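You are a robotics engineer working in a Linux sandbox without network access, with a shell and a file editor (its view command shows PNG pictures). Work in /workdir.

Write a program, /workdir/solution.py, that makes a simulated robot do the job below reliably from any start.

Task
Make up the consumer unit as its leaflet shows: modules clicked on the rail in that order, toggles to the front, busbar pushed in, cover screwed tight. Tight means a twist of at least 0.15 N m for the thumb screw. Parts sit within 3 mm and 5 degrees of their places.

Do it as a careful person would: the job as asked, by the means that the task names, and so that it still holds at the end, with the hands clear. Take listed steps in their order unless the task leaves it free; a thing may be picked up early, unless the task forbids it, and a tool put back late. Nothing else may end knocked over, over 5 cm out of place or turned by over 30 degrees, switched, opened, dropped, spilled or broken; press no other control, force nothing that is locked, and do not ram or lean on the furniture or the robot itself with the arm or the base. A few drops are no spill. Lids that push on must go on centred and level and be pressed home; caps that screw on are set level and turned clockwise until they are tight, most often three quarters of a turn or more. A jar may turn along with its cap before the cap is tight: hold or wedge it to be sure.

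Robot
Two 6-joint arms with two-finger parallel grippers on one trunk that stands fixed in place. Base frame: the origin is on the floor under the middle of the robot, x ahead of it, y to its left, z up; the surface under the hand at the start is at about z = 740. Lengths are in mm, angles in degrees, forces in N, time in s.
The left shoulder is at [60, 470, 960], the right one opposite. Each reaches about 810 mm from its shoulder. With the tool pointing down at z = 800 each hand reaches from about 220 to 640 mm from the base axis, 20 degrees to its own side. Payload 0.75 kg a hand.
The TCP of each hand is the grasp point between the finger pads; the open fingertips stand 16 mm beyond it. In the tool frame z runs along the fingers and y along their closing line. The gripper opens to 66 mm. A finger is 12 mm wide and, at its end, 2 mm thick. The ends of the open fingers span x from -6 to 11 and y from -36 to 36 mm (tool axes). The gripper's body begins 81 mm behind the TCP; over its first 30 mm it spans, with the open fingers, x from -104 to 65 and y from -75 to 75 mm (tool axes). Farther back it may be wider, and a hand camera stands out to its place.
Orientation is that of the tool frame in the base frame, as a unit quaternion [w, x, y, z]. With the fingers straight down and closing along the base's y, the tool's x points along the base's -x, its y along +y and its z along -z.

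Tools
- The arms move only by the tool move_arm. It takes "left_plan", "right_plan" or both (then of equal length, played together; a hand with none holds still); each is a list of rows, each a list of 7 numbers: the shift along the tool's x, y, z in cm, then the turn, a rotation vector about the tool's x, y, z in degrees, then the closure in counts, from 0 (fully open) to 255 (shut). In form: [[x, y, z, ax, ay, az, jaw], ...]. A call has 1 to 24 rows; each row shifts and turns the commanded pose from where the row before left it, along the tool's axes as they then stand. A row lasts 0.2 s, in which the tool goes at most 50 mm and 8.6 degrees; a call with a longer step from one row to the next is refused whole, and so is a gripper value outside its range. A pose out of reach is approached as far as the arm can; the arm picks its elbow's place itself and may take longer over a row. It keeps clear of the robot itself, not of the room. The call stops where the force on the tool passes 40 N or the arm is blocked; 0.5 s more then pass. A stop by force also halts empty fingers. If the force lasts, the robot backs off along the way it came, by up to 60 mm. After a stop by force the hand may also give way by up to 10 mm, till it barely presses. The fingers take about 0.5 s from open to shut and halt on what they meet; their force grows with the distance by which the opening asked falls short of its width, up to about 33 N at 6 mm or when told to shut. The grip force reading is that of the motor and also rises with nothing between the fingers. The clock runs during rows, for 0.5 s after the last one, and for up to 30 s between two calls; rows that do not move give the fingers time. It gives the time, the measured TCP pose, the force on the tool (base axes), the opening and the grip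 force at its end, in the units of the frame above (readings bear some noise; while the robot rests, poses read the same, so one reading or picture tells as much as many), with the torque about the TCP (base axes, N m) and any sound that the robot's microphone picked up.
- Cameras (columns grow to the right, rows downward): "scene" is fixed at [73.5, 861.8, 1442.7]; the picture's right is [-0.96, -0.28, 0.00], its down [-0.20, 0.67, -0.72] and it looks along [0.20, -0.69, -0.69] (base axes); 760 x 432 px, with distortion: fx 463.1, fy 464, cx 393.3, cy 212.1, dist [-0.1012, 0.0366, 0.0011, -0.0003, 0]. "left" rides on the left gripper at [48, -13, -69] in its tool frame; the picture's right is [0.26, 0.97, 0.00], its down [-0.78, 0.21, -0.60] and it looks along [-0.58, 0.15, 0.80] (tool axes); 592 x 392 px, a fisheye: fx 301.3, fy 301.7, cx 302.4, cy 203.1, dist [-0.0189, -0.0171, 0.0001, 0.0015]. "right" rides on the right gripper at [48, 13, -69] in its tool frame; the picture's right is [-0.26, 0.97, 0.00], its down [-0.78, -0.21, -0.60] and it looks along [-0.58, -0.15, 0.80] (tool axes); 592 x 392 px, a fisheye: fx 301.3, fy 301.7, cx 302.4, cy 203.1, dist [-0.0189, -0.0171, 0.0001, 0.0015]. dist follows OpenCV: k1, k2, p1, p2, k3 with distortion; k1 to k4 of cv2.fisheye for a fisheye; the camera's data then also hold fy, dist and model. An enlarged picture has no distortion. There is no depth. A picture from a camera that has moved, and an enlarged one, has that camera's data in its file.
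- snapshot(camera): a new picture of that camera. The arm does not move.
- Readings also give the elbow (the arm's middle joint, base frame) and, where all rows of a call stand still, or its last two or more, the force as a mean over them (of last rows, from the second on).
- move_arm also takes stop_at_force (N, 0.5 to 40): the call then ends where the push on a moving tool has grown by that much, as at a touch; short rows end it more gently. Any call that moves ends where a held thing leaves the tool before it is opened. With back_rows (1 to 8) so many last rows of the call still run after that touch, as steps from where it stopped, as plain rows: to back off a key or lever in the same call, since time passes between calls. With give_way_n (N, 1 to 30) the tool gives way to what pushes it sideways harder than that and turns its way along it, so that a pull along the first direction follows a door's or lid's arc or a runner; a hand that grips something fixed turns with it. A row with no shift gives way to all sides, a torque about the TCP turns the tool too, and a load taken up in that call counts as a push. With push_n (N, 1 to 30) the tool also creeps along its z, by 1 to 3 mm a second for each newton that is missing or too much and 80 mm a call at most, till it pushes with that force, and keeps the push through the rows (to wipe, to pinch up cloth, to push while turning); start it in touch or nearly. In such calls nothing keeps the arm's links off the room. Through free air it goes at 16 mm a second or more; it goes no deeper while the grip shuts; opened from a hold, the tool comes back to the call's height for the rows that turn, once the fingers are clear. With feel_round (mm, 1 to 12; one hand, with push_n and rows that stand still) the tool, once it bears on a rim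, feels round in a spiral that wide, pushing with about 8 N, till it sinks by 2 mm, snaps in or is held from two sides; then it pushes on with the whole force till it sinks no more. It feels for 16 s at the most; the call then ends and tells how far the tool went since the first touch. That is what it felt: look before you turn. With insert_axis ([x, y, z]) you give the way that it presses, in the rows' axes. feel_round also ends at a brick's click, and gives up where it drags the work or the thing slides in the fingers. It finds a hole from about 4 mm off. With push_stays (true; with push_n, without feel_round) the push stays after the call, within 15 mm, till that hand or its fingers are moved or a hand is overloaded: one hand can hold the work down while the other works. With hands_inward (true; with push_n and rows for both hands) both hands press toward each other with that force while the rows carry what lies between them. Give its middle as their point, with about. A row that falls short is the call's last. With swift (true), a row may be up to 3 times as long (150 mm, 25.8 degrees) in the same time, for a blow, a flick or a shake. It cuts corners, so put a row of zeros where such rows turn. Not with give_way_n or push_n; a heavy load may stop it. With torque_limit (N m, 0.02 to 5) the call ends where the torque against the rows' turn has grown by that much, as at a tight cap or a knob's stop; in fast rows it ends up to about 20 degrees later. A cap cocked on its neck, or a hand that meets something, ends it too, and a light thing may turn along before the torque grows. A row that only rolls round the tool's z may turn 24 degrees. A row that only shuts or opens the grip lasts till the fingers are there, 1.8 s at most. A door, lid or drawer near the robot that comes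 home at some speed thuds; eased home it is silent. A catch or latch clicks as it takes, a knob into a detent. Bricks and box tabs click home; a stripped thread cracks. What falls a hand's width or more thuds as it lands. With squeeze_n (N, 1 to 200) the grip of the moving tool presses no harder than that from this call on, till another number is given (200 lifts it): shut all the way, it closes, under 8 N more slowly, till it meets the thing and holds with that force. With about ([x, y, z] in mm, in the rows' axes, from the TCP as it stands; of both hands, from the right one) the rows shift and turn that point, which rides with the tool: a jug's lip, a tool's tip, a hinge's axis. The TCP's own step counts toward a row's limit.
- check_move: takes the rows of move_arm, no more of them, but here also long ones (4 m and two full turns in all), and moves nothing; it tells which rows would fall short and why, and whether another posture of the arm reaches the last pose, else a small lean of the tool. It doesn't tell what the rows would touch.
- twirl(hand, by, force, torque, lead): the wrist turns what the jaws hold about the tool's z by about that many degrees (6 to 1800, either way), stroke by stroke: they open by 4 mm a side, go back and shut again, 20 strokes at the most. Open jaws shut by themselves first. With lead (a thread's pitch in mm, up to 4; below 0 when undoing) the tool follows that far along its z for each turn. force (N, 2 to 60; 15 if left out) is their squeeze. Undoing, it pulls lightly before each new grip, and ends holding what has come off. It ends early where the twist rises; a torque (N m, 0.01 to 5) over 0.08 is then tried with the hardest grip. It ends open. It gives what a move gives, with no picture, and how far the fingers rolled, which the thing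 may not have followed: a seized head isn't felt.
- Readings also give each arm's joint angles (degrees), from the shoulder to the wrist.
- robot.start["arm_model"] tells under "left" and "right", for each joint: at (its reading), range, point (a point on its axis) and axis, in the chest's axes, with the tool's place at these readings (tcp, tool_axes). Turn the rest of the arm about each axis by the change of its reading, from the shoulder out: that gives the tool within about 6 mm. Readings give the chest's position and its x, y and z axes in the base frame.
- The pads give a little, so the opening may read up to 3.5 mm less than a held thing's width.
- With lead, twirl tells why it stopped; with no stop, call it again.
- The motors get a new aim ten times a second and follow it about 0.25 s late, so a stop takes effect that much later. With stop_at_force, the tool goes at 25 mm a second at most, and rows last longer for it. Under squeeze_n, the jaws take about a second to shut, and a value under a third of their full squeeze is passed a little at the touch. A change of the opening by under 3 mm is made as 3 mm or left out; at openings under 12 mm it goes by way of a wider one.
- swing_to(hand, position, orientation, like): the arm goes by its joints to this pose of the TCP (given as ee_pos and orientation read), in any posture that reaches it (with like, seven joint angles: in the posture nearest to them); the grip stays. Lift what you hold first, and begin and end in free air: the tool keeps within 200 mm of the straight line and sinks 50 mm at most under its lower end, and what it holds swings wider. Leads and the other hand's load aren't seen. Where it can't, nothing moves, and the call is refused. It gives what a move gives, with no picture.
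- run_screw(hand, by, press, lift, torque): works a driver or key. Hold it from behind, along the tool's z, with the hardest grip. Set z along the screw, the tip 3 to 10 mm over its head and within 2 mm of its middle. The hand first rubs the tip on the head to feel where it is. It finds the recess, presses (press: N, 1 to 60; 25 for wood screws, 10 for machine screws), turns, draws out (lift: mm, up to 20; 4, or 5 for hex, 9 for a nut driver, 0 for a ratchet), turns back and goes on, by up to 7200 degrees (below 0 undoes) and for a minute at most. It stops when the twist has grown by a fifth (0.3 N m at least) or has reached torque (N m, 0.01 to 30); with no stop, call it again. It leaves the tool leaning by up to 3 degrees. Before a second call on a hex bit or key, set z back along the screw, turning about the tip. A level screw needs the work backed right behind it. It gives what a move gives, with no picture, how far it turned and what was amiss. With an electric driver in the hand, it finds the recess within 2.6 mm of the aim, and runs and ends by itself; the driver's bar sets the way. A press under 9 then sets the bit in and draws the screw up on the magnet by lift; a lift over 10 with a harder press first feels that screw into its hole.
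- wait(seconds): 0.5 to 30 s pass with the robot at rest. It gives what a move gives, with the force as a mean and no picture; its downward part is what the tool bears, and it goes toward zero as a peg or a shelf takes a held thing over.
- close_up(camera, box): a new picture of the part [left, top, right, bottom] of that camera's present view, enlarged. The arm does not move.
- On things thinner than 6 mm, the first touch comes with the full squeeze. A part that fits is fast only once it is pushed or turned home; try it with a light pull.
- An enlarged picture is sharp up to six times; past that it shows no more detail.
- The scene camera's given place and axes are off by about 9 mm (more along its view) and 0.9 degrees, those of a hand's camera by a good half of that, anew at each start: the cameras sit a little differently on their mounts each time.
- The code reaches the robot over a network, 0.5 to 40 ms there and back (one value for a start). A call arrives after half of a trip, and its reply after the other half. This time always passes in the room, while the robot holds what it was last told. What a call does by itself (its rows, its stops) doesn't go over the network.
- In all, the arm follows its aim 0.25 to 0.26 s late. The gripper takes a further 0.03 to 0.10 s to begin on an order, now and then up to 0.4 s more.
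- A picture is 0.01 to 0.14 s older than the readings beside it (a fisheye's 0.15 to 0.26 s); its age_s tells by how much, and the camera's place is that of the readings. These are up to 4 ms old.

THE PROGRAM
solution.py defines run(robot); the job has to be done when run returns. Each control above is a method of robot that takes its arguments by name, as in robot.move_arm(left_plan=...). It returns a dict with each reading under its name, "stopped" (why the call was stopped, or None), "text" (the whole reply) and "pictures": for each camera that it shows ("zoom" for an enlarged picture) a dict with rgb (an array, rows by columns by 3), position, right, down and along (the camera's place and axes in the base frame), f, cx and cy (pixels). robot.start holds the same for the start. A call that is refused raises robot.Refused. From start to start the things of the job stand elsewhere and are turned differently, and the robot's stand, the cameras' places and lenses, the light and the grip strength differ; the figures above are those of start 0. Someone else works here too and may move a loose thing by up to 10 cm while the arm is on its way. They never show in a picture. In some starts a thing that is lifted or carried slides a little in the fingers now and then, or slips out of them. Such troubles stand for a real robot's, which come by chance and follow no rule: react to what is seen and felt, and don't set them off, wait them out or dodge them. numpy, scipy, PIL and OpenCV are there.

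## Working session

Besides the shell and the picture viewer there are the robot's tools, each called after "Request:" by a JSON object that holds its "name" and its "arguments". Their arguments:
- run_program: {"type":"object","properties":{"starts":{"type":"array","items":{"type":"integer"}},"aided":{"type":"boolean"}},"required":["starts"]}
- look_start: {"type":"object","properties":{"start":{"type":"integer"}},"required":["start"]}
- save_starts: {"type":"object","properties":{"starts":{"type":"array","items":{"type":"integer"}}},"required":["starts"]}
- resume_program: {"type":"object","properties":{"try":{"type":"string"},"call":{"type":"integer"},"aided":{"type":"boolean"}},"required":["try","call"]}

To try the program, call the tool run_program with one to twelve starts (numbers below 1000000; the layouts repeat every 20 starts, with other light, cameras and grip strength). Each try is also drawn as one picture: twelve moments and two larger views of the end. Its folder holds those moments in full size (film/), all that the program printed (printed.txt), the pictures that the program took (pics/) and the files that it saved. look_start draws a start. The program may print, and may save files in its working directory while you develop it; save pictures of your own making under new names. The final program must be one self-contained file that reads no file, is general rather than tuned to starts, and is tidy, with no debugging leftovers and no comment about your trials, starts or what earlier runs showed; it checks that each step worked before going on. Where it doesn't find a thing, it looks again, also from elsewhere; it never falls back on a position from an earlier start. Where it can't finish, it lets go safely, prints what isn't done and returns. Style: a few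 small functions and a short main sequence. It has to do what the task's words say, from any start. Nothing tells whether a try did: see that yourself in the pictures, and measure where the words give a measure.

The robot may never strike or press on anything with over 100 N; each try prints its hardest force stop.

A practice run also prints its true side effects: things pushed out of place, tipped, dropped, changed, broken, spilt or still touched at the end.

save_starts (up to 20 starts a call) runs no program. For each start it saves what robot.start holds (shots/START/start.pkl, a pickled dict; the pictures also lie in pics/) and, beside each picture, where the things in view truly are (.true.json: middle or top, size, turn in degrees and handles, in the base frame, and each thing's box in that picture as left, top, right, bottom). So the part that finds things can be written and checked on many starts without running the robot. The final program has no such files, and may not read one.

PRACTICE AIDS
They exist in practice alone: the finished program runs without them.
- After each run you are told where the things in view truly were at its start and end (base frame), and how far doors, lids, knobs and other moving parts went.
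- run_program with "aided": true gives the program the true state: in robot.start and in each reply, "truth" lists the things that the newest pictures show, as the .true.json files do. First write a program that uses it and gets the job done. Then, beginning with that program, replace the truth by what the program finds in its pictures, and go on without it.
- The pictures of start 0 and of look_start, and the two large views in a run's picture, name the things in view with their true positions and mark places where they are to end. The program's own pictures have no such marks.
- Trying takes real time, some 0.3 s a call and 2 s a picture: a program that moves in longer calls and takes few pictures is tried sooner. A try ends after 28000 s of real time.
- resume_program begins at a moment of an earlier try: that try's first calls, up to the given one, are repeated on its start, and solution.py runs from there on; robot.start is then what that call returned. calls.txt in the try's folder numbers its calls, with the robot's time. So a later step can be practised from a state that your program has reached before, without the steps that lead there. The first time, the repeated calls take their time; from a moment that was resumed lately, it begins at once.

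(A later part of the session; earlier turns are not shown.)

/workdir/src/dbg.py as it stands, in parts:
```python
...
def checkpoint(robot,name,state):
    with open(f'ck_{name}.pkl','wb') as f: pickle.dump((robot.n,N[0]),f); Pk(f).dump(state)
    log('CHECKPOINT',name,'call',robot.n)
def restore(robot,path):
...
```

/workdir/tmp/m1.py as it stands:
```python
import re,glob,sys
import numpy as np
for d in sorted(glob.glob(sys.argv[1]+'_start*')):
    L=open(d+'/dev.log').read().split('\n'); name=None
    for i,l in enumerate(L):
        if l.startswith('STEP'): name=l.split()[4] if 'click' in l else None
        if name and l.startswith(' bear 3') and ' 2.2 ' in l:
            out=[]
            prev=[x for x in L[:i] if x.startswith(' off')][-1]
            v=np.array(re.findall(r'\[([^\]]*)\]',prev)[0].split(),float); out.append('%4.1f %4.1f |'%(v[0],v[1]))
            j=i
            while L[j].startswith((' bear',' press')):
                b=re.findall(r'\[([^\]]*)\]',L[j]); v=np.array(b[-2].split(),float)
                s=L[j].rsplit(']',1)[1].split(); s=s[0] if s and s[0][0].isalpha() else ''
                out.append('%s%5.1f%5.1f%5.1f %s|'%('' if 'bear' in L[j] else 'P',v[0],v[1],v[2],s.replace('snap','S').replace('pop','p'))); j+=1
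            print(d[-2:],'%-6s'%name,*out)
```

```bash
cd /workdir/runs; for d in 037_start*; do echo "== $d"; grep -E "TROUBLE|CHECKPOINT" $d/dev.log | cut -c1-120 | tr '\n' ';' | sed 's/CHECKPOINT/CK/g; s/TROUBLE/T:/g' | cut -c1-1500; echo; done
```

```text
== 037_start21
CK 1 call 50;CK 2 call 75;CK 3 call 152;CK 4 call 196;CK 5 call 239;CK 6 call 262;CK 7 call 302;CK 8 call 325;CK 9 call 349;CK 10 call 390;CK 11 call 426;CK 12 call 458;CK 13 call 495;CK 14 call 518;CK 15 call 543;CK 16 call 642;CK 17 call 725;

== 037_start22
CK 1 call 50;CK 2 call 95;CK 3 call 136;CK 4 call 177;CK 5 call 221;CK 6 call 263;CK 7 call 307;CK 8 call 331;CK 9 call 372;CK 10 call 429;CK 11 call 467;CK 12 call 501;T: the left arm was stopped: stopped in row 2 (left hand): the force on the tool passed its limit at 40 N (the read;T: the screw did not catch in its post 1121.1;T: the screw did not catch in its post 1201.2;T: the screw did not catch in its post 1287.0;T: the screw did not catch in its post 1364.0;T: the screw did not catch in its post 1451.5;T: the screw did not catch in its post 1534.1;

== 037_start23
CK 1 call 50;CK 2 call 75;CK 3 call 99;CK 4 call 123;CK 5 call 166;CK 6 call 189;CK 7 call 213;CK 8 call 238;CK 9 call 261;CK 10 call 308;CK 11 call 341;CK 12 call 369;T: the screw did not catch in its post 756.3;T: the screw did not catch in its post 834.5;CK 13 call 564;CK 14 call 588;T: the screw did not catch in its post 1019.9;T: the screw did not catch in its post 1102.4;T: the screw did not catch in its post 1178.6;T: the screw did not catch in its post 1258.4;T: the screw did not catch in its post 1339.7;T: the screw did not catch in its post 1423.8;T: the left arm was stopped: stopped in row 8 (left hand): the force on the tool passed its limit at 40 N (the read;

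== 037_start26
CK 1 call 50;CK 2 call 138;CK 3 call 181;CK 4 call 225;CK 5 call 290;CK 6 call 314;CK 7 call 356;CK 8 call 380;CK 9 call 423;CK 10 call 465;CK 11 call 502;CK 12 call 538;T: the screw did not catch in its post 1115.8;T: the screw did not catch in its post 1208.6;CK 13 call 718;T: the screw part is not where it was 1231.2;T: the screw part is not where it was 1239.6;T: the screw part is not where it was 1283.4;T: the screw part is not where it was 1291.5;T: the screw part is not where it was 1333.3;T: the screw part is not where it was 1340.9;T: the screw part is not where it was 1381.0;

== 037_start29
CK 1 call 50;T: a place is out of the right arm's reach 150.4;T: a place is out of the right arm's reach 152.0;T: a place is out of the right arm's reach 152.9;T: a place is out of the right arm's reach 153.8;T: the right arm was stopped: stopped in row 4 (right hand): the force on the tool passed its limit at 40 N (the re;CK 2 call 132;CK 3 call 174;CK 4 call 217;CK 5 call 262;CK 6 call 285;CK 7 call 323;CK 8 call 347;CK 9 call 387;CK 10 call 433;CK 11 call 472;CK 12 call 521;T: the screw did not catch in its post 1109.8;T: the screw did not catch in its post 1201.8;T: the screw did not catch in its post 1289.8;T: the screw did not catch in its post 1379.3;T: the screw did not catch in its post 1470.8;T: a place is out of the left arm's reach 1521.7;T: the unit part is not where it was 1529.0;

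== 037_start30
CK 1 call 50;T: the left arm was stopped: stopped in row 6 (left hand): the held thing left the tool; the commanded pose is now ;T: the left arm was stopped: stopped in row 5 (left hand): the held thing left the tool; the commanded pose is now ;CK 2 call 150;CK 3 call 234;CK 4 call 290;T: the yellow part could not be brought into the left hand 767.7;T: the yellow part could not be brought into the left hand 954.6;T: a place is out of the right arm's reach 1058.2;CK 5 call 643;CK 6 call 669;CK 7 call 711;CK 8 call 737;CK 9 call 779;CK 10 call 821;T: the fingers missed the busbar part 1591.3;T: the busbar part is not where it was 1601.2;CK 11 call 932;

== 037_start31
CK 1 call 50;CK 2 call 90;CK 3 call 133;CK 4 call 177;CK 5 call 219;CK 6 call 260;CK 7 call 304;CK 8 call 325;CK 9 call 369;CK 10 call 412;CK 11 call 458;CK 12 call 486;T: the screw did not catch in its post 1012.4;CK 13 call 591;CK 14 call 613;CK 15 call 675;T: the screw part is not where it was 1141.3;T: the screw part is not where it was 1148.7;T: the screw part is not where it was 1187.6;T: the screw part is not where it was 1195.7;T: the screw part is not where it was 1232.8;T: the screw part is not where it was 1240.6;T: the screw part is not where it was 1279.8;

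== 037_start33
CK 1 call 50;CK 2 call 105;CK 3 call 132;CK 4 call 173;CK 5 call 216;CK 6 call 257;CK 7 call 280;CK 8 call 303;CK 9 call 330;CK 10 call 371;T: the busbar did not go in 777.8;T: no way to grip the busbar part was found 782.2;T: no way to grip the busbar part was found 810.7;T: no way to grip the busbar part was found 845.1;CK 11 call 479;T: the left arm was stopped: stopped in row 8 (left hand): the force on the tool passed its limit at 40 N (the read;T: the left arm was stopped: stopped in row 5 (left hand): the force on the tool passed its limit at 40 N (the read;T: the left arm was stopped: stopped in row 3 (left hand): the arm was blocked; the commanded pose is now the measu;CK 12 call 556;T: the screw did not catch in its post 1152.4;CK 13 call 680;CK 14 call 703;CK 15 call 761;CK 16 call 863;CK 17 call 946;

== 037_start34
CK 1 call 52;CK 2 call 95;T: the left arm was stopped: stopped in row 9 (left hand): the held thing left the tool; the commanded pose is now ;CK 3 call 164;CK 4 call 208;CK 5 call 251;T: the right arm was stopped: stopped in row 5 (right hand): the held thing left the tool; the commanded pose is no;CK 6 call 328;CK 7 call 369;CK 8 call 393;CK 9 call 432;CK 10 call 473;T: the left arm was stopped: stopped in row 8 (left hand): the held thing left the tool; the commanded pose is now ;T: the fingers missed the busbar part 1011.3;T: the left arm was stopped: stopped in row 2 (left hand): the force on the tool passed its limit at 40 N (the read;T: the busbar part is not where it was 1094.1;CK 11 call 598;CK 12 call 635;T: the screw did not catch in its post 1400.2;CK 13 call 740;CK 14 call 769;T: the fingers missed the screw part 1477.6;CK 15 call 847;T: the unit part is not where it was 1593.3;T: the screw part is not where it was 1633.6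;T: the screw part is not where it was 1675.4;T: the screw part is not where it was 1682.9;T: the screw part is not where it was 1721.2;T: the screw part is not where it was 1729.3;T: the screw part is not where it was 1768.8;

== 037_start38
CK 1 call 50;CK 2 call 96;CK 3 call 133;CK 4 call 177;T: the right arm was stopped: stopped in row 6 (right hand): the held thing left the tool; the commanded pose is no;CK 5 call 265;CK 6 call 308;CK 7 call 350;T: no yellow part was found 718.8;T: no yellow part was found 855.6;T: no yellow part was found 1018.4;T: no yellow part was found 1180.6;T: no yellow part was found 1338.2;T: no yellow part was found 1501.3;T: no yellow part was found 1660.0;
```

```bash
cd /workdir/runs; python3 ../tmp/m1.py 037 | cut -c1-230
```

```text
21 red     0.3  2.2 |  -1.8  1.2  1.1 |  -2.4 -0.2  0.9 |  -2.5 -0.9  0.3 | P -2.5 -1.0 -0.1 | P -2.9 -0.4 -0.7 S|
21 black  -0.5  1.3 |  -1.1  3.4  4.5 |  -1.6  0.1  2.9 |  -1.9 -0.5 -0.1 | P -1.9 -0.4 -0.3 | P -1.9 -0.5 -0.6 | P -1.9 -0.5 -1.7 S|
21 blue   -0.6  1.7 |  -1.3  0.6  0.3 |  -1.3 -0.8  0.6 |  -1.9 -1.1 -0.2 | P -2.0 -0.9 -0.5 | P -1.7 -1.1 -1.4 S|
21 yellow -0.8  1.7 |  -1.6  0.8  0.3 |  -2.1 -0.7 -0.1 |  -2.1 -1.1 -0.5 | P -2.2 -0.8 -1.2 | P -2.1 -0.6 -1.8 S|
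21 blue   -0.6  1.6 |  -1.8  0.8  0.3 |  -1.9 -0.1 -0.3 |  -2.0 -0.6 -0.4 | P -2.3 -0.6 -0.8 | P -2.3 -0.6 -1.8 S|
21 green  -0.5  1.2 |  -1.7  0.6  0.5 |  -1.9 -0.5  0.2 |  -2.5 -0.6 -0.2 | P -2.5 -0.6 -0.6 | P -1.3 -0.2 -1.2 S|
21 yellow -0.8  2.9 |  -1.9  0.2  0.1 |  -2.3 -0.5  0.0 |  -2.7 -0.9 -0.6 | P -2.8 -1.0 -0.9 | P -2.4 -0.8 -1.7 S|
21 green  -0.6  0.6 |  -1.5  0.9  0.5 |  -2.0 -0.3 -0.1 |  -1.9 -0.7 -0.2 | P -2.1 -0.6 -0.5 | P -2.3 -0.9 -1.2 S|
21 blank  -0.7  2.7 |  -1.2  0.6  2.8 |  -2.5 -1.9  2.8 p|  -2.2 -1.4  2.3 pS|
22 red    -0.2  1.4 |  -1.0  2.1  5.4 |  -2.2 -1.9  3.9 |  -1.8 -1.4  0.7 | P -1.9 -1.2  0.5 | P -1.9 -1.0  0.1 | P -1.8 -1.0 -0.4 S|
22 black  -0.8  3.4 |  -1.9  0.4  1.2 |  -2.4 -0.5  1.5 |  -2.5 -1.1  0.8 | P -2.5 -0.8  0.0 | P -2.5 -0.5 -0.2 | P -2.3 -0.9 -1.1 S|
22 blue   -1.0  0.5 |  -2.6 -1.1  0.3 |  -2.3 -0.9  0.7 |  -2.4 -1.1  0.6 | P -2.5 -1.1  0.4 | P -2.6 -1.3 -0.9 S|
22 yellow -0.7  3.2 |  -1.6  2.2  5.4 |  -1.4 -2.3  3.9 |  -1.5 -1.3  0.2 | P -1.6 -1.2 -0.0 | P -1.8 -1.3 -0.8 S|
22 blue   -0.6  3.0 |  -1.9  0.7  0.8 |  -2.6 -0.6 -0.1 |  -2.4 -0.4 -0.2 | P -1.7  0.2 -0.6 S|
22 green  -0.4  1.3 |  -1.1 -0.2  0.8 |  -1.6 -1.3  0.3 |  -1.9 -1.5  0.2 | P -2.2 -1.4 -0.0 | P -1.3 -0.6 -0.3 S|
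22 yellow -0.7  4.7 |  -1.7  0.4  0.6 |  -1.9 -0.7  0.6 |  -1.9 -1.3 -0.1 | P -1.9 -1.1 -0.2 | P -2.0 -1.1 -0.4 | P -2.0 -1.0 -1.1 S|
22 green  -0.7  2.3 |  -2.1  0.5  1.1 |  -2.4 -0.8  1.9 p|  -2.2 -1.0  0.2 pS|
22 blank  -0.9  3.2 |  -1.9  0.8  3.7 |  -2.5 -4.0  3.2 |  -1.9 -3.7  3.6 | P -1.9 -3.4  3.7 | P -1.8 -3.5  3.6 | P -1.7 -3.5  3.5 | P -1.7 -3.4  3.4 | P -1.7 -3.3  3.4 |
22 blank  -1.2  3.1 |  -1.3  2.5  4.1 |  -1.9 -0.5  3.6 |  -1.9 -0.2  2.5 | P -1.9 -0.2  2.4 | P -1.1  0.6 -0.7 S|
23 red     0.2  2.3 |  -1.7  2.9  5.3 |  -2.6 -1.0  2.6 |  -2.0 -1.2  0.7 | P -1.7 -0.7  0.3 | P -1.8 -0.5 -0.5 S|
23 black  -0.9  3.1 |  -1.5  0.3  1.5 |  -1.9 -1.2  1.8 |  -2.0 -1.5  1.3 | P -2.0 -1.5  1.1 | P -2.0 -1.3  1.0 | P -1.7 -0.5  0.4 S|
23 blue   -1.0  2.2 |  -1.9 -0.3  1.1 |  -2.2 -1.6  1.7 |  -2.3 -2.0  0.4 | P -2.4 -1.8  0.2 | P -2.6 -1.8  0.1 | P -2.7 -1.6 -0.8 S|
23 yellow -0.8  2.4 |  -1.3  0.5  4.1 |  -1.1 -1.9  2.6 |  -1.5 -1.6  0.1 | P -1.7 -1.6 -0.1 | P -1.6 -1.3 -0.8 S|
23 blue   -0.7  3.9 |  -1.8  2.0  4.9 |  -2.0 -1.6  2.6 |  -2.0 -2.0  0.1 | P -2.3 -1.7 -0.2 | P -2.5 -1.5 -0.1 S|
23 green  -0.8  3.2 |  -1.8  0.5  3.8 |  -2.1 -1.3  2.1 |  -2.4 -1.6  0.1 | P -2.3 -1.4 -0.2 | P -2.6 -1.2 -0.3 | P -2.5 -1.8 -1.2 S|
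23 yellow -0.5  1.5 |  -1.9 -0.7  0.9 |  -2.0 -1.5  1.4 |  -2.3 -1.7  0.3 | P -2.5 -1.6  0.1 | P -2.1 -1.2 -0.7 S|
23 green  -0.7  2.2 |  -1.4 -0.1  1.2 |  -1.7 -1.1  1.1 |  -2.0 -1.6  0.4 | P -2.4 -1.5  0.2 | P -2.1 -1.2 -0.6 S|
23 blank  -0.5  3.9 |  -1.4  1.4  4.2 |  -1.6 -2.8  3.1 |  -1.8 -2.1  2.3 | P -1.8 -2.0  2.2 | P -1.9 -1.9  2.1 | P -2.6 -2.2 -1.8 S|
26 red     0.8  1.9 |  -1.2  3.4  5.2 |  -1.7  0.3  2.4 |  -2.3  0.2  0.7 | P -2.1  0.0  0.4 | P -2.3  0.1  0.3 | P -2.3 -0.0 -0.9 S|
26 black  -0.9  2.5 |  -1.9  0.8  0.9 |  -2.2 -0.3  0.3 |  -2.6 -0.6  0.3 | P -2.6 -0.8  0.2 | P -3.0 -0.3 -0.2 | P -2.9 -0.5 -1.3 S|
26 blue   -0.8  2.2 |  -2.1  1.4  3.5 |  -2.4 -0.2  0.6 |  -2.8 -0.7 -0.2 | P -2.5 -0.1 -1.1 S|
26 yellow -1.0  3.7 |  -2.6  1.1  0.6 |  -3.0  0.2  0.1 |  -3.2  0.1  0.1 | P -3.2  0.0 -0.1 | P -3.2 -0.1 -0.3 | P -2.7  0.3 -1.2 S|
26 blue   -0.4  1.5 |  -1.4  0.7  0.5 |  -1.9 -0.5 -0.2 |  -2.1 -0.4 -0.0 | P -2.5 -0.2 -0.3 | P -1.6 -0.2 -1.3 S|
26 green  -0.9  1.8 |  -1.4  0.4  1.3 |  -1.8 -0.6  0.6 |  -2.4 -1.0  0.2 | P -2.5 -1.1 -0.1 | P -2.6 -1.0 -0.2 | P -2.3 -0.5 -1.1 S|
26 yellow -0.8  0.7 |  -3.3 -0.2 -0.2 |  -2.9 -0.7  0.0 p|  -2.7 -0.6 -0.1 pS|
26 green  -1.3  1.2 |  -2.2  0.7  0.6 |  -2.8 -0.1 -0.2 |  -2.8 -0.2 -0.1 | P -2.2  0.4 -0.3 | P -1.5  0.8 -0.6 S|
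26 blank  -0.5  1.0 |  -3.0  1.4  3.1 |  -2.8 -0.5  3.0 p|  -2.8 -0.7  2.5 pS|
29 red     1.3  3.0 |  -0.5 -0.2  1.1 |  -0.7 -1.9  1.2 |  -0.5 -1.9  0.3 | P -0.5 -1.9  0.1 | P  0.0 -1.2  0.1 | P -0.4 -1.5 -0.8 S|
29 black  -0.8  3.6 |  -2.1 -0.3  1.4 |  -2.6 -1.5  1.4 |  -2.8 -1.8  0.5 | P -2.8 -1.6  0.3 | P -2.6 -1.2 -0.3 S|
29 blue   -1.0  2.4 |  -2.1 -0.6  0.7 |  -2.2 -1.9  0.2 |  -2.2 -2.1  0.2 | P -2.2 -2.0 -1.1 S|
29 yellow -0.6  3.1 |  -2.2 -0.7  0.6 |  -2.8 -2.1  0.6 p|  -2.7 -2.1 -0.1 pS|
29 blue   -1.2  2.9 |  -1.5 -0.6  0.9 |  -2.1 -2.0 -0.0 |  -2.1 -2.0  0.3 | P -2.2 -1.8  0.1 | P -1.7 -1.8 -0.7 S|
29 green  -0.3  1.0 |  -1.3 -0.8  1.8 |  -1.5 -1.7  1.1 |  -1.9 -1.9 -0.2 | P -1.2 -0.8 -0.5 S|
29 yellow -0.9  2.4 |  -1.4 -0.2  3.6 |  -2.9 -1.4  2.3 p|  -2.1 -1.8  0.0 pS|
29 green  -1.3  2.8 |  -1.4 -0.7  0.3 |  -1.3 -1.5 -1.6 S|  -1.9 -2.0 -1.8 S|
29 blank  -0.5  1.9 |  -1.4  1.4  3.9 |  -2.2 -6.0  2.3 |  -1.4 -2.8  1.7 | P -1.7 -2.5  1.6 | P -2.1 -2.2 -0.1 | P -1.5 -1.6 -2.3 S|
30 red    -0.4  4.6 |  -0.8  0.1  0.8 |  -1.0 -1.5  1.0 |  -1.3 -1.6  0.4 | P -1.4 -1.5  0.1 | P -1.5 -1.5 -0.2 | P -1.1 -1.1 -0.9 S|
30 black  -0.7  3.0 |  -0.9 -0.1  1.1 |  -1.3 -1.3  1.3 p|  -1.6 -2.1  0.2 pS|
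30 blue   -1.4  2.5 |  -0.9  2.4  4.4 |  -1.1 -1.5  2.2 |  -1.0 -1.1 -0.6 | P -0.9 -0.9 -1.0 | P -1.2 -1.2 -1.9 S|
30 yellow -0.6  3.4 |  -1.6  0.0  0.1 |  -1.5 -1.2 -0.4 |  -1.7 -1.4 -0.6 | P -1.9 -1.5 -1.0 | P -1.1 -0.8 -1.6 S|
30 blue   -0.8  2.0 |  -0.9 -0.4  0.5 |  -0.9 -1.7 -0.2 |  -1.1 -2.2 -0.5 | P -0.7 -1.9 -0.8 | P -1.1 -1.9 -1.5 S|
30 green  -0.7  2.4 |  -0.2  0.5  3.4 |  -0.5 -1.2  0.4 |  -0.9 -1.7 -0.2 | P -1.1 -1.4 -0.4 | P -0.6 -1.3 -1.2 S|
30 yellow -0.9  1.6 |  -1.1 -0.1 -0.1 |  -1.1 -0.8 -0.3 |  -1.3 -1.3 -0.8 | P -1.6 -1.1 -1.1 | P -1.8 -1.2 -2.0 S|
30 green  -0.7  3.0 |  -1.6  0.1  1.5 |  -1.1 -0.8  0.6 |  -1.6 -1.3  0.6 | P -1.8 -1.1  0.4 | P -1.9 -1.0  0.3 | P -1.6 -1.1 -0.8 S|
30 blank  -0.6  2.3 |  -1.6 -0.7  1.9 |  -1.8 -2.5  2.4 p|  -2.2 -3.6  2.8 pS|
31 red     0.4  2.2 |  -0.8  0.4  0.9 |  -2.0 -0.8  1.6 |  -1.5 -1.3  0.4 | P -1.5 -0.9  0.3 | P -1.8 -0.5  0.1 | P -1.8 -0.5 -0.3 S|
31 black  -0.9  0.6 |  -1.1  0.2  1.3 |  -1.8 -1.0  0.2 |  -1.7 -1.1  0.5 | P -1.4 -0.8  0.5 | P -1.6 -1.2 -0.5 S|
31 blue   -1.0  1.5 |  -1.6  1.0  0.3 |  -2.3 -0.8 -0.7 |  -2.2 -0.8 -0.5 | P -2.1 -0.4 -0.6 | P -1.8 -0.8 -1.5 S|
31 yellow -1.0  1.7 |  -1.6 -0.3  0.5 |  -2.5 -1.1  0.2 |  -2.6 -1.4 -0.1 | P -2.5 -1.3 -0.4 | P -1.6 -0.4 -0.4 S|
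31 blue   -0.7  2.8 |  -1.6  0.1  0.6 |  -1.9 -1.3 -0.3 |  -2.3 -1.3 -0.1 | P -2.2 -1.1 -0.2 | P -1.8 -1.0 -0.7 S|
31 green  -0.8  0.6 |  -1.3  0.8  3.6 |  -2.2 -0.8  0.1 |  -2.1 -1.3 -0.1 | P -2.1 -1.0 -0.2 | P -1.9 -0.6 -1.4 S|
31 yellow -0.7  2.9 |  -2.0  0.7  0.6 |  -3.3 -0.4 -0.1 p|  -2.6 -1.2 -0.1 pS|
31 green  -1.4  1.2 |  -1.8  0.2  0.3 |  -2.8 -0.8 -1.1 |  -2.3 -0.8 -0.4 | P -2.4 -0.5 -0.5 | P -2.2 -0.4 -1.6 S|
31 blank  -0.6  1.5 |  -1.1  1.6  3.7 |  -3.6 -1.9  2.0 p|  -3.0 -1.3  1.8 pS|
33 red     0.9  2.0 |  -1.1 -0.6  0.6 |  -1.4 -2.1  2.0 |  -1.3 -2.5  0.3 | P -1.3 -2.7  0.0 | P -1.2 -2.3  0.0 | P -1.4 -2.2 -0.1 | P -1.6 -2.6 -1.0 S|
33 black  -0.9  3.4 |  -2.1 -0.3  0.8 |  -2.1 -1.7  1.7 |  -2.1 -2.5  0.3 | P -2.0 -2.4  0.1 | P -2.2 -1.7  0.0 | P -2.5 -1.6 -0.0 | P -2.3 -1.6 -0.8 S|
33 blue   -1.0  2.1 |  -1.2 -1.1  0.7 |  -1.7 -2.3  0.1 |  -1.7 -2.9 -0.1 | P -1.9 -2.5 -0.3 | P -1.8 -2.4 -1.4 S|
33 yellow -0.8  4.3 |  -1.8 -0.6  0.6 |  -2.0 -1.9  0.2 |  -2.0 -2.3 -0.1 | P -2.2 -2.0 -0.3 | P -1.9 -1.7 -0.8 S|
33 blue   -0.8  4.4 |  -1.6 -1.0  0.5 |  -1.9 -1.7  0.3 |  -1.9 -2.6 -0.2 | P -2.1 -2.4 -0.5 | P -2.3 -2.0 -0.3 | P -2.1 -1.8 -1.2 S|
33 green  -0.8  2.4 |  -1.2  2.2  5.0 |  -1.2 -2.4  3.1 |  -1.6 -2.2  0.0 | P -1.9 -1.9 -0.2 | P -1.7 -1.8 -1.2 S|
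33 yellow -1.0  2.5 |  -1.6  1.7  4.7 |  -1.6 -1.4  2.2 |  -1.8 -1.9 -0.3 | P -2.0 -1.6 -0.6 | P -1.8 -1.3 -1.2 S|
33 green  -0.6  1.9 |  -1.5  0.5  3.6 |  -1.4 -1.8  0.5 |  -1.8 -2.3 -0.1 | P -1.8 -1.8 -0.1 | P -1.9 -1.9 -0.2 | P -1.8 -1.9 -1.2 S|
33 blank  -0.3  3.4 |  -1.5 -0.1  2.6 |  -2.2 -2.1  1.8 p|  -2.3 -2.2  1.9 pS|
34 red     1.7  3.6 |  -2.2 -0.0  0.6 |  -2.5 -1.6  1.8 |  -2.4 -1.9 -0.3 | P -2.2 -1.5 -0.6 | P -2.2 -1.0 -0.8 | P -2.5 -1.4 -1.8 S|
34 black   0.2  2.1 |  -2.1 -1.4  1.1 |  -1.7 -1.5  1.1 |  -2.4 -1.9  0.2 | P -1.4 -1.2 -0.4 S|
34 blue   -0.9  2.9 |  -2.5  0.5  3.7 |  -2.6 -1.6  2.1 |  -2.7 -1.8  0.1 | P -2.7 -1.4 -0.0 | P -3.1 -1.8 -1.5 S|
34 yellow -0.9  2.3 |  -2.1 -0.6  0.3 |  -2.6 -1.6 -0.0 |  -2.2 -1.8 -0.8 | P -2.2 -1.5 -1.2 | P -2.5 -1.6 -2.1 S|
34 blue   -0.7  2.8 |  -2.2 -1.0  0.5 |  -2.8 -1.5  0.3 p|  -3.4 -1.8 -0.2 p| P -3.2 -1.7 -0.6 pS|
34 green  -1.2  2.2 |  -2.2 -0.7  0.5 |  -2.6 -1.6  0.6 |  -2.7 -1.7 -0.0 | P -2.9 -1.5 -0.3 | P -2.5 -1.9 -1.4 S|
34 yellow -0.8  2.1 |  -1.9  0.1  0.5 |  -2.2 -1.5  0.5 |  -2.4 -1.8 -0.2 | P -1.9 -1.5 -0.2 | P -1.8 -1.5 -1.0 S|
34 green  -0.8  2.3 |  -1.7 -1.1  0.6 |  -2.3 -1.8 -0.2 p|  -2.2 -2.0 -0.1 pS|
34 blank  -0.9  3.6 |  -2.6  1.4  3.6 |  -3.0 -6.0  3.0 |  -2.4 -1.7  2.1 | P -2.5 -1.2  0.4 | P -1.5 -0.5 -1.7 S|
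38 red    -1.1  2.2 |  -0.5  1.1  1.5 |  -1.5 -0.3  0.7 |  -1.6 -0.5  0.5 | P -1.4 -0.4  0.5 | P -1.4 -0.3  0.5 | P -1.4  0.3  0.0 S|
38 black  -0.7  2.4 |  -0.9  0.8  0.9 |  -2.0 -0.4  0.2 p|  -2.1 -0.6 -0.0 pS|
38 blue   -1.2  1.2 |  -1.5  0.6  0.4 |  -2.1 -0.5 -0.4 |  -1.8 -1.0 -0.2 | P -0.9  0.2 -0.6 S|
38 yellow -0.6  2.7 |  -1.0  1.1  0.4 |  -2.7 -0.4 -0.4 p|  -2.9 -0.0 -0.3 p| P -1.9 -0.4 -1.8 pS|
38 blue   -0.8  3.1 |  -0.6  3.5  4.5 |  -0.7 -0.3  2.5 |  -1.2 -0.3 -0.3 | P -1.5  0.3 -0.6 | P -1.0  0.4 -1.5 S|
38 green  -0.6  2.5 |  -1.2  1.3  0.7 |  -1.8  0.1 -0.6 |  -2.2 -0.5 -0.2 | P -1.9 -0.5 -0.4 | P -1.3  0.1 -1.4 S|
```

```bash
cd /workdir/runs; python3 ../tmp/s1.py 037 | cut -c1-230
```

```text
037_start21
  x 85 est [ 0.   0.1 15.1] true [ 0. -1. 17.] tilt 1 cover [-1. -1.] 0.0 [771.0, 832.0] | [1.5 1.2 1. ] [-0.3  0.7 -1.5] [0.6 0.7 6.7]
  x -85 est [ 0.2  0.6 15.2] true [ 0.  0. 16.] tilt 1 cover [-1. -1.] 0.0 [771.0, 831.0] | [-0.5 -0.6  2. ] [-0.6 -0.8  1.8] [-1.9 -4.3  6.9]
037_start22
  x 85 est [ 0.3 -0.5 15.1] true [ 0.8  0.5 14. ] tilt 0 cover [0. 1.] 0.0 [771.0, 828.0] | [ 2.1 -0.5  3.3] [ 1.8 -1.1  1.5] [ 2.1 -2.  10. ]
  x 85 est [-1.7  0.  16.1] true [-1.2  1.5 15. ] tilt 0 cover [0. 1.] 0.0 [771.0, 828.0] | [-0.5 -1.7  2.3] [-0.7 -1.6  2.1] [-1.9 -1.9 11. ]
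  x 85 est [ 0.3  2.4 14.7] true [ 0.8  3.5 14. ] tilt 0 cover [0. 1.] 0.0 [771.0, 828.0] | [1.8 1.3 4.1]
  x 85 est [-0.7 -2.  17.8] true [-0.3 -1.5 17. ] tilt 1 cover [0. 1.] 0.0 [771.0, 828.0] |
  x 85 est [-1.1 -0.9 14.7] true [-0.2  0.5 14. ] tilt 1 cover [0. 1.] 0.0 [771.0, 828.0] | [ 0.7 -0.6  1.4] [ 0.7 -0.6  1.4] [ 0.8 -1.9 11.7]
  x 85 est [-0.3  0.4 16.1] true [ 0.8  1.5 15. ] tilt 0 cover [0. 1.] 0.0 [771.0, 828.0] | [-0.7 -1.3  1.9] [-0.6 -1.5  1.7] [-2.8 -2.2  9.9]
  x 85 est [ 0.5  1.9 15.1] true [ 1.8  2.5 15. ] tilt 0 cover [0. 0.] 0.0 [771.0, 828.0] | [ 0.6 -0.1  2.1] [ 0.6 -0.1  1.9] [-0.1 -0.7 10.5]
  x 85 est [-0.9 -1.8 15.2] true [-0.3 -1.5 15. ] tilt 0 cover [0. 1.] 0.0 [771.0, 828.0] | [-0.6 -0.6  7.8]
037_start23
  x 85 est [ 1.2 -1.3 15.5] true [ 1.  0. 15.] tilt 1 cover [0. 0.] 0.0 [771.0, 828.0] | [0.7 0.5 3.1] [ 0.3 -0.8  1.1] [ 0.3 -0.7 10.2]
  x 85 est [ 0.2  0.7 15.7] true [ 0.  2. 15.] tilt 0 cover [0. 1.] 0.0 [771.0, 828.0] | [ 0.1 -0.5  2. ] [ 0.1 -0.5  1.7] [-0.6 -1.8  8.4]
  x 85 est [ 0.6  1.3 14.8] true [ 0.  3. 15.] tilt 0 cover [0. 0.] 0.0 [771.0, 828.0] | [ 1.1 -0.3  1.4] [ 1.1 -0.3  1.1] [ 0.8 -1.2  7.9]
  x 85 est [-0.8 -1.7 16.5] true [-1.  0. 16.] tilt 1 cover [0. 0.] 0.0 [771.0, 828.0] | [ 0.5 -0.8  1.3] [ 0.4 -0.7  1.1] [ 0.3 -0.4  8.8]
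  x 85 est [ 1.8  0.5 16.6] true [ 1.  2. 16.] tilt 0 cover [0. 1.] 0.0 [771.0, 828.0] | [ 0.8 -1.2  1. ] [ 0.9 -1.4  0.9] [-0.6 -3.2  8.4]
  x 85 est [-0.5  1.5 16.1] true [-1.  3. 16.] tilt 0 cover [0. 0.] 0.0 [771.0, 828.0] | [-0.   0.7  1.6] [-0.   0.7  1.6] [1.  0.5 9.1]
  x 85 est [-1.  -0.9 13. ] true [-1.  0. 12.] tilt 1 cover [0. 0.] 0.0 [771.0, 828.0] | [ 0.5 -0.2  1.3] [ 0.5 -0.2  1.2] [-0.2 -1.1  9.5]
  x 85 est [-0.5  1.4 16.4] true [ 0.  3. 16.] tilt 1 cover [ 1. -0.] 0.0 [771.0, 828.0] | [1.1 0.6 2. ] [1.1 0.6 1.9] [ 3.1  1.5 10.8]
037_start26
  x 85 est [-0.7 -1.3 12.7] true [ 1. -1. 14.] tilt 1 cover [ 1. -0.] 0.0 [771.0, 832.0] | [ 0.  -1.1 -0.3] [-0.2 -1.2 -1.2] [ 1.  -0.5  7.6]
  x 85 est [ 1.6  1.3 16.9] true [ 3.  2. 18.] tilt 1 cover [ 1. -0.] 0.0 [771.0, 832.0] | [-0.4 -0.8  0. ] [-0.5 -0.8 -0.3] [-0.7 -0.8  8.1]
  x 85 est [ 0.6  2.5 16.9] true [ 2.  3. 18.] tilt 1 cover [ 1. -0.] 0.0 [771.0, 832.0] | [-0.1 -0.1  0.1] [-0.1 -0.1  0. ] [ 0.5 -0.4  7.6]
  x 85 est [-0.6 -0.2 16.3] true [ 1.  1. 17.] tilt 1 cover [1. 1.] 0.0 [771.0, 832.0] | [-2.4 -1.2 -0.4] [-2.5 -1.3 -0.7] [-1.8 -1.   7.6]
  x 85 est [ 4.   1.1 17.7] true [ 5.  2. 19.] tilt 0 cover [1. 1.] 0.0 [771.0, 831.0] | [ 0.9 -1.4  1.2] [ 0.1 -1.7 -0.3] [-1.2 -2.2  9.1]
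  x 85 est [-0.9  2.3 15.4] true [ 0.  3. 17.] tilt 1 cover [1. 1.] 0.0 [771.0, 831.0] | [-0.2 -1.2  0.4] [-0.4 -0.9 -0.2] [-0.9 -2.6  6.2]
  x 85 est [ 1.   0.1 16. ] true [ 2.3  0.5 17. ] tilt 0 cover [1. 0.] 0.0 [771.0, 831.0] | [-1.  -2.7 -0. ] [-0.9 -2.6 -0.1] [ 1.4 -1.3 10.8]
  x 85 est [ 0.8  2.  15.9] true [ 2.2  2.5 17. ] tilt 1 cover [1. 0.] 0.0 [771.0, 831.0] | [-1.2 -1.4  0.3] [-1.2 -1.5  0.2] [-2.8 -2.7  9.9]
037_start29
  x 85 est [-0.4  0.1 14.6] true [-1.5  1.9 14. ] tilt 1 cover [-1.  1.] 0.0 [771.0, 828.0] | [-0.4 -2.2  1.5] [-0.4 -2.2  1.5] [-1.2 -3.9  9.9]
  x 85 est [ 4.2  1.7 14.3] true [ 2.5  2.  13. ] tilt 1 cover [-0.  1.] 0.0 [771.0, 828.0] | [2.9 0.7 1. ] [2.9 0.5 0.8] [ 1.3 -1.1  8.6]
  x 85 est [-3.5 -4.6 15.8] true [-4.3 -3.2 15. ] tilt 0 cover [-0.  1.] 0.0 [771.0, 828.0] | [ 1.1 -0.8  1.7] [ 1.4 -1.1  1.5] [ 1.6  0.3 10.8]
  x 85 est [ 0.6  0.6 15.4] true [-0.5  1.9 15. ] tilt 0 cover [-0.1  2. ] 0.0 [771.0, 828.0] | [ 1.4 -1.9  1.2] [ 1.3 -1.8  1.1] [ 0.5 -2.5  8.8]
  x 85 est [-0.4  3.1 17.8] true [-1.6  4.9 17. ] tilt 1 cover [-0.1  2. ] 0.0 [771.0, 828.0] | [0.5 2.3 4.7] [0.3 2.4 4.6] [-1.   2.4 11.4]
  x 85 est [ 0.9 -0.2 15.1] true [-0.5  0.9 15. ] tilt 0 cover [-1.1  2. ] 0.0 [771.0, 828.0] | [ 1.4 -1.5  1.4] [ 1.4 -1.6  1.3] [ 0.  -2.8  8.6]
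  x 85 est [ 1.4  0.4 15.7] true [-0.5  1.9 16. ] tilt 1 cover [-1.1  2. ] 0.0 [771.0, 828.0] | [1.4 2.5 4.3] [1.9 0.2 1.5] [2.1 1.6 9.4]
  x 85 est [-1.1  0.8 15.5] true [-2.5  1.8 15. ] tilt 1 cover [-1.  1.] 0.0 [771.0, 828.0] | [2.6 0.6 3. ] [ 2.7 -0.7  0.8] [ 3.9 -0.9  9.8]
037_start30
037_start31
  x 85 est [ 0.4  2.  14.5] true [ 2.  3. 15.] tilt 0 cover [2. 1.] 0.0 [771.0, 831.0] | [1.5 2.4 3.1] [1.4 2.4 2.9] [ 3.   2.9 10.5]
  x 85 est [ 1.   1.1 16.7] true [ 4.  3. 17.] tilt 1 cover [2. 1.] 0.0 [771.0, 831.0] | [ 1.8 -1.1  3.4] [ 1.8 -1.4  2.9] [ 2.2 -2.  13.9]
  x 85 est [-3.3 -1.4 16.4] true [-1.  0. 17.] tilt 0 cover [2. 1.] 0.0 [771.0, 831.0] | [-2.2 -1.4  0.3] [-2.  -1.9 -0.3] [-3.6 -3.4  7.4]
  x 85 est [ 0.5 -0.8 16.7] true [ 3.  0. 17.] tilt 0 cover [2. 1.] 0.0 [771.0, 831.0] | [ 2.5 -0.7  3.5] [ 2.5 -1.   3.1] [ 2.6 -2.3  9.8]
  x 85 est [-1.5 -0.3 16.7] true [ 2.  1. 18.] tilt 0 cover [ 3. -0.] 0.0 [771.0, 831.0] | [-1.9  1.5  2.6] [-2.2  0.1  0.4] [-3.2 -0.5  8.5]
  x 85 est [-0.1 -0.5 14.3] true [ 2.  1. 15.] tilt 0 cover [ 1. -0.] 0.0 [771.0, 831.0] | [-1.5 -0.5 -0.5] [-1.5 -0.5 -0.5] [-1.7 -0.9  4.8]
  x -85 est [-1.  -0.3 14.8] true [ 1.  1. 14.] tilt 1 cover [ 2. -0.] 0.0 [771.0, 831.0] | [-1.7 -0.3  1.4] [-1.7 -0.4  1.3] [-3.7 -2.2  8.5]
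  x -85 est [ 0.1  0.8 16.6] true [ 2.  2. 15.] tilt 0 cover [2. 1.] 0.0 [771.0, 831.0] | [3.1 2.2 5.5]
037_start33
  x 85 est [-1.5 -0.3 13.4] true [-0.4 -0.1 14. ] tilt 1 cover [ 1. -1.] 0.0 [771.0, 830.0] | [-1.   0.  -0.6] [-1.   0.  -0.6] [-1.6 -0.8  7. ]
  x 85 est [ 0.3  1.  17.5] true [ 2.5  1.  19. ] tilt 0 cover [1. 0.] 0.0 [771.0, 830.0] | [-0.2  1.1  0.2] [-0.3  0.9 -0.2] [-2.1 -0.7  6.5]
  x 85 est [ 0.9  2.5 17.5] true [ 0.8  1.4 18. ] tilt 1 cover [ 0.1 -1. ] 0.0 [771.0, 830.0] | [-1.1 -0.3  6.3]
  x 85 est [-0.4 -2.1 17.6] true [ 1.  -1.6 18. ] tilt 4 cover [ 0.1 -1. ] 0.0 [771.0, 830.0] | [ 0.4 -1.2  2.7] [-0.1 -1.6  2. ] [-2.6 -3.8  8.9]
  x 85 est [-1.7  0.5 16.8] true [-1.1  0.3 18. ] tilt 1 cover [ 0.1 -1. ] 0.0 [771.0, 830.0] | [0.8 3.1 3.4] [-0.1  2.3  2.8] [ 0.4  2.  11.3]
  x 85 est [ 0.4 -0.5 14.1] true [ 0.9 -0.6 15. ] tilt 1 cover [ 0.1 -1. ] 0.0 [771.0, 830.0] | [2.9 1.9 2.7] [-0.2  0.   1.1] [ 0.3  1.2 10.2]
  x -85 est [ 0.2  0.5 15.9] true [ 0.6  0.5 16. ] tilt 0 cover [ 0.1 -1. ] 0.0 [771.0, 830.0] | [ 0.3 -0.4  0.3] [ 0.2 -0.4  0.2] [-1.6 -3.7  6.4]
  x -85 est [ 0.5  1.6 16.9] true [ 0.6  1.5 16. ] tilt 0 cover [ 0.1 -1. ] 0.0 [771.0, 830.0] | [4.6 7.7 7.1]
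037_start34
  x 85 est [ 0.1 -1.1 16.3] true [ 1.7 -0.5 15. ] tilt 2 cover [ 1. -0.] 0.0 [771.0, 828.0] | [-1.   0.5  0.9] [-1.   0.5  0.8] [-2.2  0.2  8.2]
  x 85 est [-0.7  1.3 15.9] true [ 0.8  2.5 17. ] tilt 0 cover [ 1. -0.] 0.0 [771.0, 828.0] | [-0.5  0.4  0.3] [-0.5  0.4 -0. ] [-1.5 -1.2  6.8]
  x 85 est [ 2.1  0.6 17.2] true [ 3.8  1.4 18. ] tilt 0 cover [ 1. -0.] 0.0 [771.0, 828.0] | [2.5 1.5 2.6] [1.8 1.1 0.3] [ 2.2  1.3 10. ]
  x 85 est [ 1.6 -0.1 16.7] true [ 2.8  0.5 17. ] tilt 0 cover [ 1. -0.] 0.0 [771.0, 828.0] | [ 0.2 -0.5  0.6] [-0.  -0.5  0. ] [-0.6 -1.7  8.9]
  x 85 est [-0.7  2.  16.9] true [ 0.8  2.5 17. ] tilt 1 cover [ 1. -0.] 0.0 [771.0, 828.0] | [-0.1  0.5  0.9] [0.1 0.1 0.7] [-0.1 -0.5  7.9]
  x 85 est [ 0.4 -0.  17.7] true [ 0.8  0.5 17. ] tilt 1 cover [0. 0.] 0.0 [771.0, 828.0] | [-0.5 -0.   0.6] [-0.5  0.   0. ] [-0.9 -0.3  5. ]
  x -85 est [-2.4  3.4 16.3] true [  9.  -43.7  15. ] tilt 1 cover [-0. -1.] 0.0 [771.0, 828.0] | [0.6 0.8 2.6] [0.9 1.9 1.7] [ 1.1  2.3 10.8]
  x -85 est [-1.   3.7 17.1] true [ 11.  -44.7  15. ] tilt 1 cover [-0. -1.] 0.0 [771.0, 828.0] | [1.  1.1 2.4] [1.5 1.6 1.9] [1.2 1.4 8.2]
037_start38
```

```bash
cd /workdir/runs; grep -n -B12 -A8 "out of the right arm's reach 150" 037_start29/dev.log | cut -c1-220; grep -n "^\(5[0-9]\|6[0-9]\|7[0-9]\) " 037_start29/calls.log | cut -c1-250 | tail -22
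```

```text
33-  refind blue 0.75 [-0.96  0.38  2.72  0.12 -0.09  0.05] 1
34-  settled [ 0.82 -0.83  0.91  0.24  0.21  0.01]
35-  held blue 0.81 [-0.56  0.22  0.74 -0.23  0.32  0.02] w 44.2 2
36-  grip vs plan [ 1.38 -0.05  3.88  0.22  0.63 -0.07]
37- put down [ 200.  -123.     0.7    0.     0.   -90. ] 10.332906900280156
38- bear 3 [0 0 0] [ 0.56  0.85  5.2   0.27 -0.08 -0.06] [-3.6, -9.6, 13.7]  131.9
39-TAKE red right [603.37 -63.42 758.87  -2.69 -75.1   -4.24] tool z [ 0.34  0.01 -0.94] (44.8, 62, 2, False) t 136.0
40-  refind red 0.80 [ 0.77  0.58  0.3  -0.59  0.23  0.08] 3
41-  settled [ 0.51 -0.2  -1.09  0.09  0.18 -0.31]
42-  held red 0.80 [-2.59 -0.24 -0.09 -0.1  -0.23 -0.56] w 44.5 4
43-  grip vs plan [-1.92  0.73  0.56 -0.52  0.22 -0.24]
44- put down [ 520. -133.   -9.    0.    0.  120.] 24.152215230280063
45:TROUBLE a place is out of the right arm's reach 150.4
46-TROUBLE a place is out of the right arm's reach 152.0
47-TROUBLE a place is out of the right arm's reach 152.9
48-TROUBLE a place is out of the right arm's reach 153.8
49- put down [520. -43.  -9.   0.   0.  90.] 2.090284264839042
50-TROUBLE the right arm was stopped: stopped in row 4 (right hand): the force on the tool passed its limit at 40 N (the readings are from after the stop); the commanded pose is now the measured one 157.5
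51- put down [520.  47.  -9.   0.   0.  30.] 2.1911606801086414
52- bear 3 [0 0 0] [-0.92 -0.14  1.13 -0.26 -0.02 -0.31] [1.3, 0.2, 7.5]  168.8
53-TAKE red right [ 445.66 -258.62  741.18    0.      0.    -63.58] tool z [-0.  0. -1.] (44.8, 62, 0, True) t 173.4
30:55 115.4 move_arm {'right_plan': 2} [489.3, -37.7, 810.8] F [21.1, 18.4, -4.3] M [-0.23, 0.19, 0.11] w 62.1 0.3 
31:56 116.3 move_arm {'right_plan': 2} [488.0, -38.3, 811.6] F [-2.9, -1.9, -7.5] M [0.18, -0.25, -0.13] w 62.1 0.1 
32:57 117.3 move_arm {'right_plan': 2} [491.4, -37.9, 816.6] F [-3.5, -1.3, -7.0] M [0.05, -0.27, -0.1] w 62.1 0.1 
33:58 118.6 move_arm {'right_plan': 3} [491.6, -37.3, 819.3] F [-6.6, -4.7, -0.9] M [0.15, -0.2, -0.12] w 44.2 28.5 
34:59 120.8 move_arm {'right_plan': 8} [491.9, -39.2, 915.7] F [-2.3, -1.3, -9.2] M [0.26, -0.12, -0.08] w 44.2 29.0 
35:61 126.7 move_arm {'right_plan': 24} [293.5, 72.6, 922.4] F [-3.3, -16.6, -0.8] M [0.13, 0.07, 0.1] w 44.2 28.7 
36:62 128.5 move_arm {'right_plan': 6} [293.2, 72.7, 834.4] F [-4.1, -15.0, 1.6] M [0.28, 0.05, 0.15] w 44.2 29.2 
37:63 130.2 move_arm {'right_plan': 6} [291.9, 68.3, 823.1] F [7.9, 27.6, -4.5] M [-0.09, -0.05, -0.01] w 44.2 29.1 
38:64 131.9 move_arm {'right_plan': 6} [292.4, 68.8, 823.0] F [-3.6, -9.6, 13.7] M [-0.37, 0.23, -0.06] w 44.2 29.6 
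39:65 132.9 move_arm {'right_plan': 2} [292.5, 68.7, 823.1] F [-0.2, -3.8, -3.1] M [0.46, -0.05, 0.11] w 44.2 28.8 
40:66 134.7 move_arm {'right_plan': 3} [292.5, 68.9, 822.9] F [1.6, 8.1, 1.0] M [-0.21, 0.18, -0.11] w 62.2 0.0 
41:67 136.0 move_arm {'right_plan': 4} [293.9, 68.7, 857.5] F [-0.4, -0.4, -8.4] M [0.29, -0.14, 0.11] w 62.2 0.1 
42:68 140.1 move_arm {'right_plan': 13} [525.7, -62.6, 855.8] F [-2.4, -1.3, 3.6] M [-0.3, 0.12, -0.07] w 62.2 0.1 
43:70 143.1 move_arm {'right_plan': 9} [552.3, -60.8, 805.7] F [4.9, 5.6, 4.9] M [-0.16, 0.28, -0.08] w 62.2 0.1 
44:71 144.9 move_arm {'right_plan': 6} [551.5, -63.3, 785.4] F [4.7, 5.0, 4.3] M [-0.14, 0.31, -0.04] w 62.2 0.1 
45:72 145.8 move_arm {'right_plan': 2} [550.5, -64.6, 779.9] F [-14.5, -13.6, 4.0] M [-0.16, 0.28, -0.08] w 62.2 0.0 
46:73 146.7 move_arm {'right_plan': 2} [552.6, -62.4, 782.5] F [-23.7, -22.1, 4.1] M [0.13, -0.22, 0.01] w 62.2 0.0 
47:74 148.1 move_arm {'right_plan': 3} [553.6, -61.6, 782.8] F [-9.6, -9.2, 2.7] M [0.13, -0.14, 0.01] w 44.5 28.8 
48:75 150.4 move_arm {'right_plan': 9} [549.1, -65.3, 873.6] F [-12.4, -13.4, -6.2] M [0.05, -0.14, 0.08] w 44.5 29.1 
49:77 152.0 move_arm {'right_plan': 2} [549.6, -64.5, 875.2] F [10.7, 9.4, -5.6] M [0.04, 0.02, 0.02] w 44.5 29.1 
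50:78 152.9 move_arm {'right_plan': 2} [549.7, -64.4, 875.6] F [0.7, 1.7, -7.4] M [0.08, -0.06, 0.02] w 44.5 29.0 
51:79 153.8 move_arm {'right_plan': 2} [550.2, -64.0, 880.5] F [-6.5, -7.6, -8.2] M [0.21, -0.18, 0.04] w 44.5 29.5 
```

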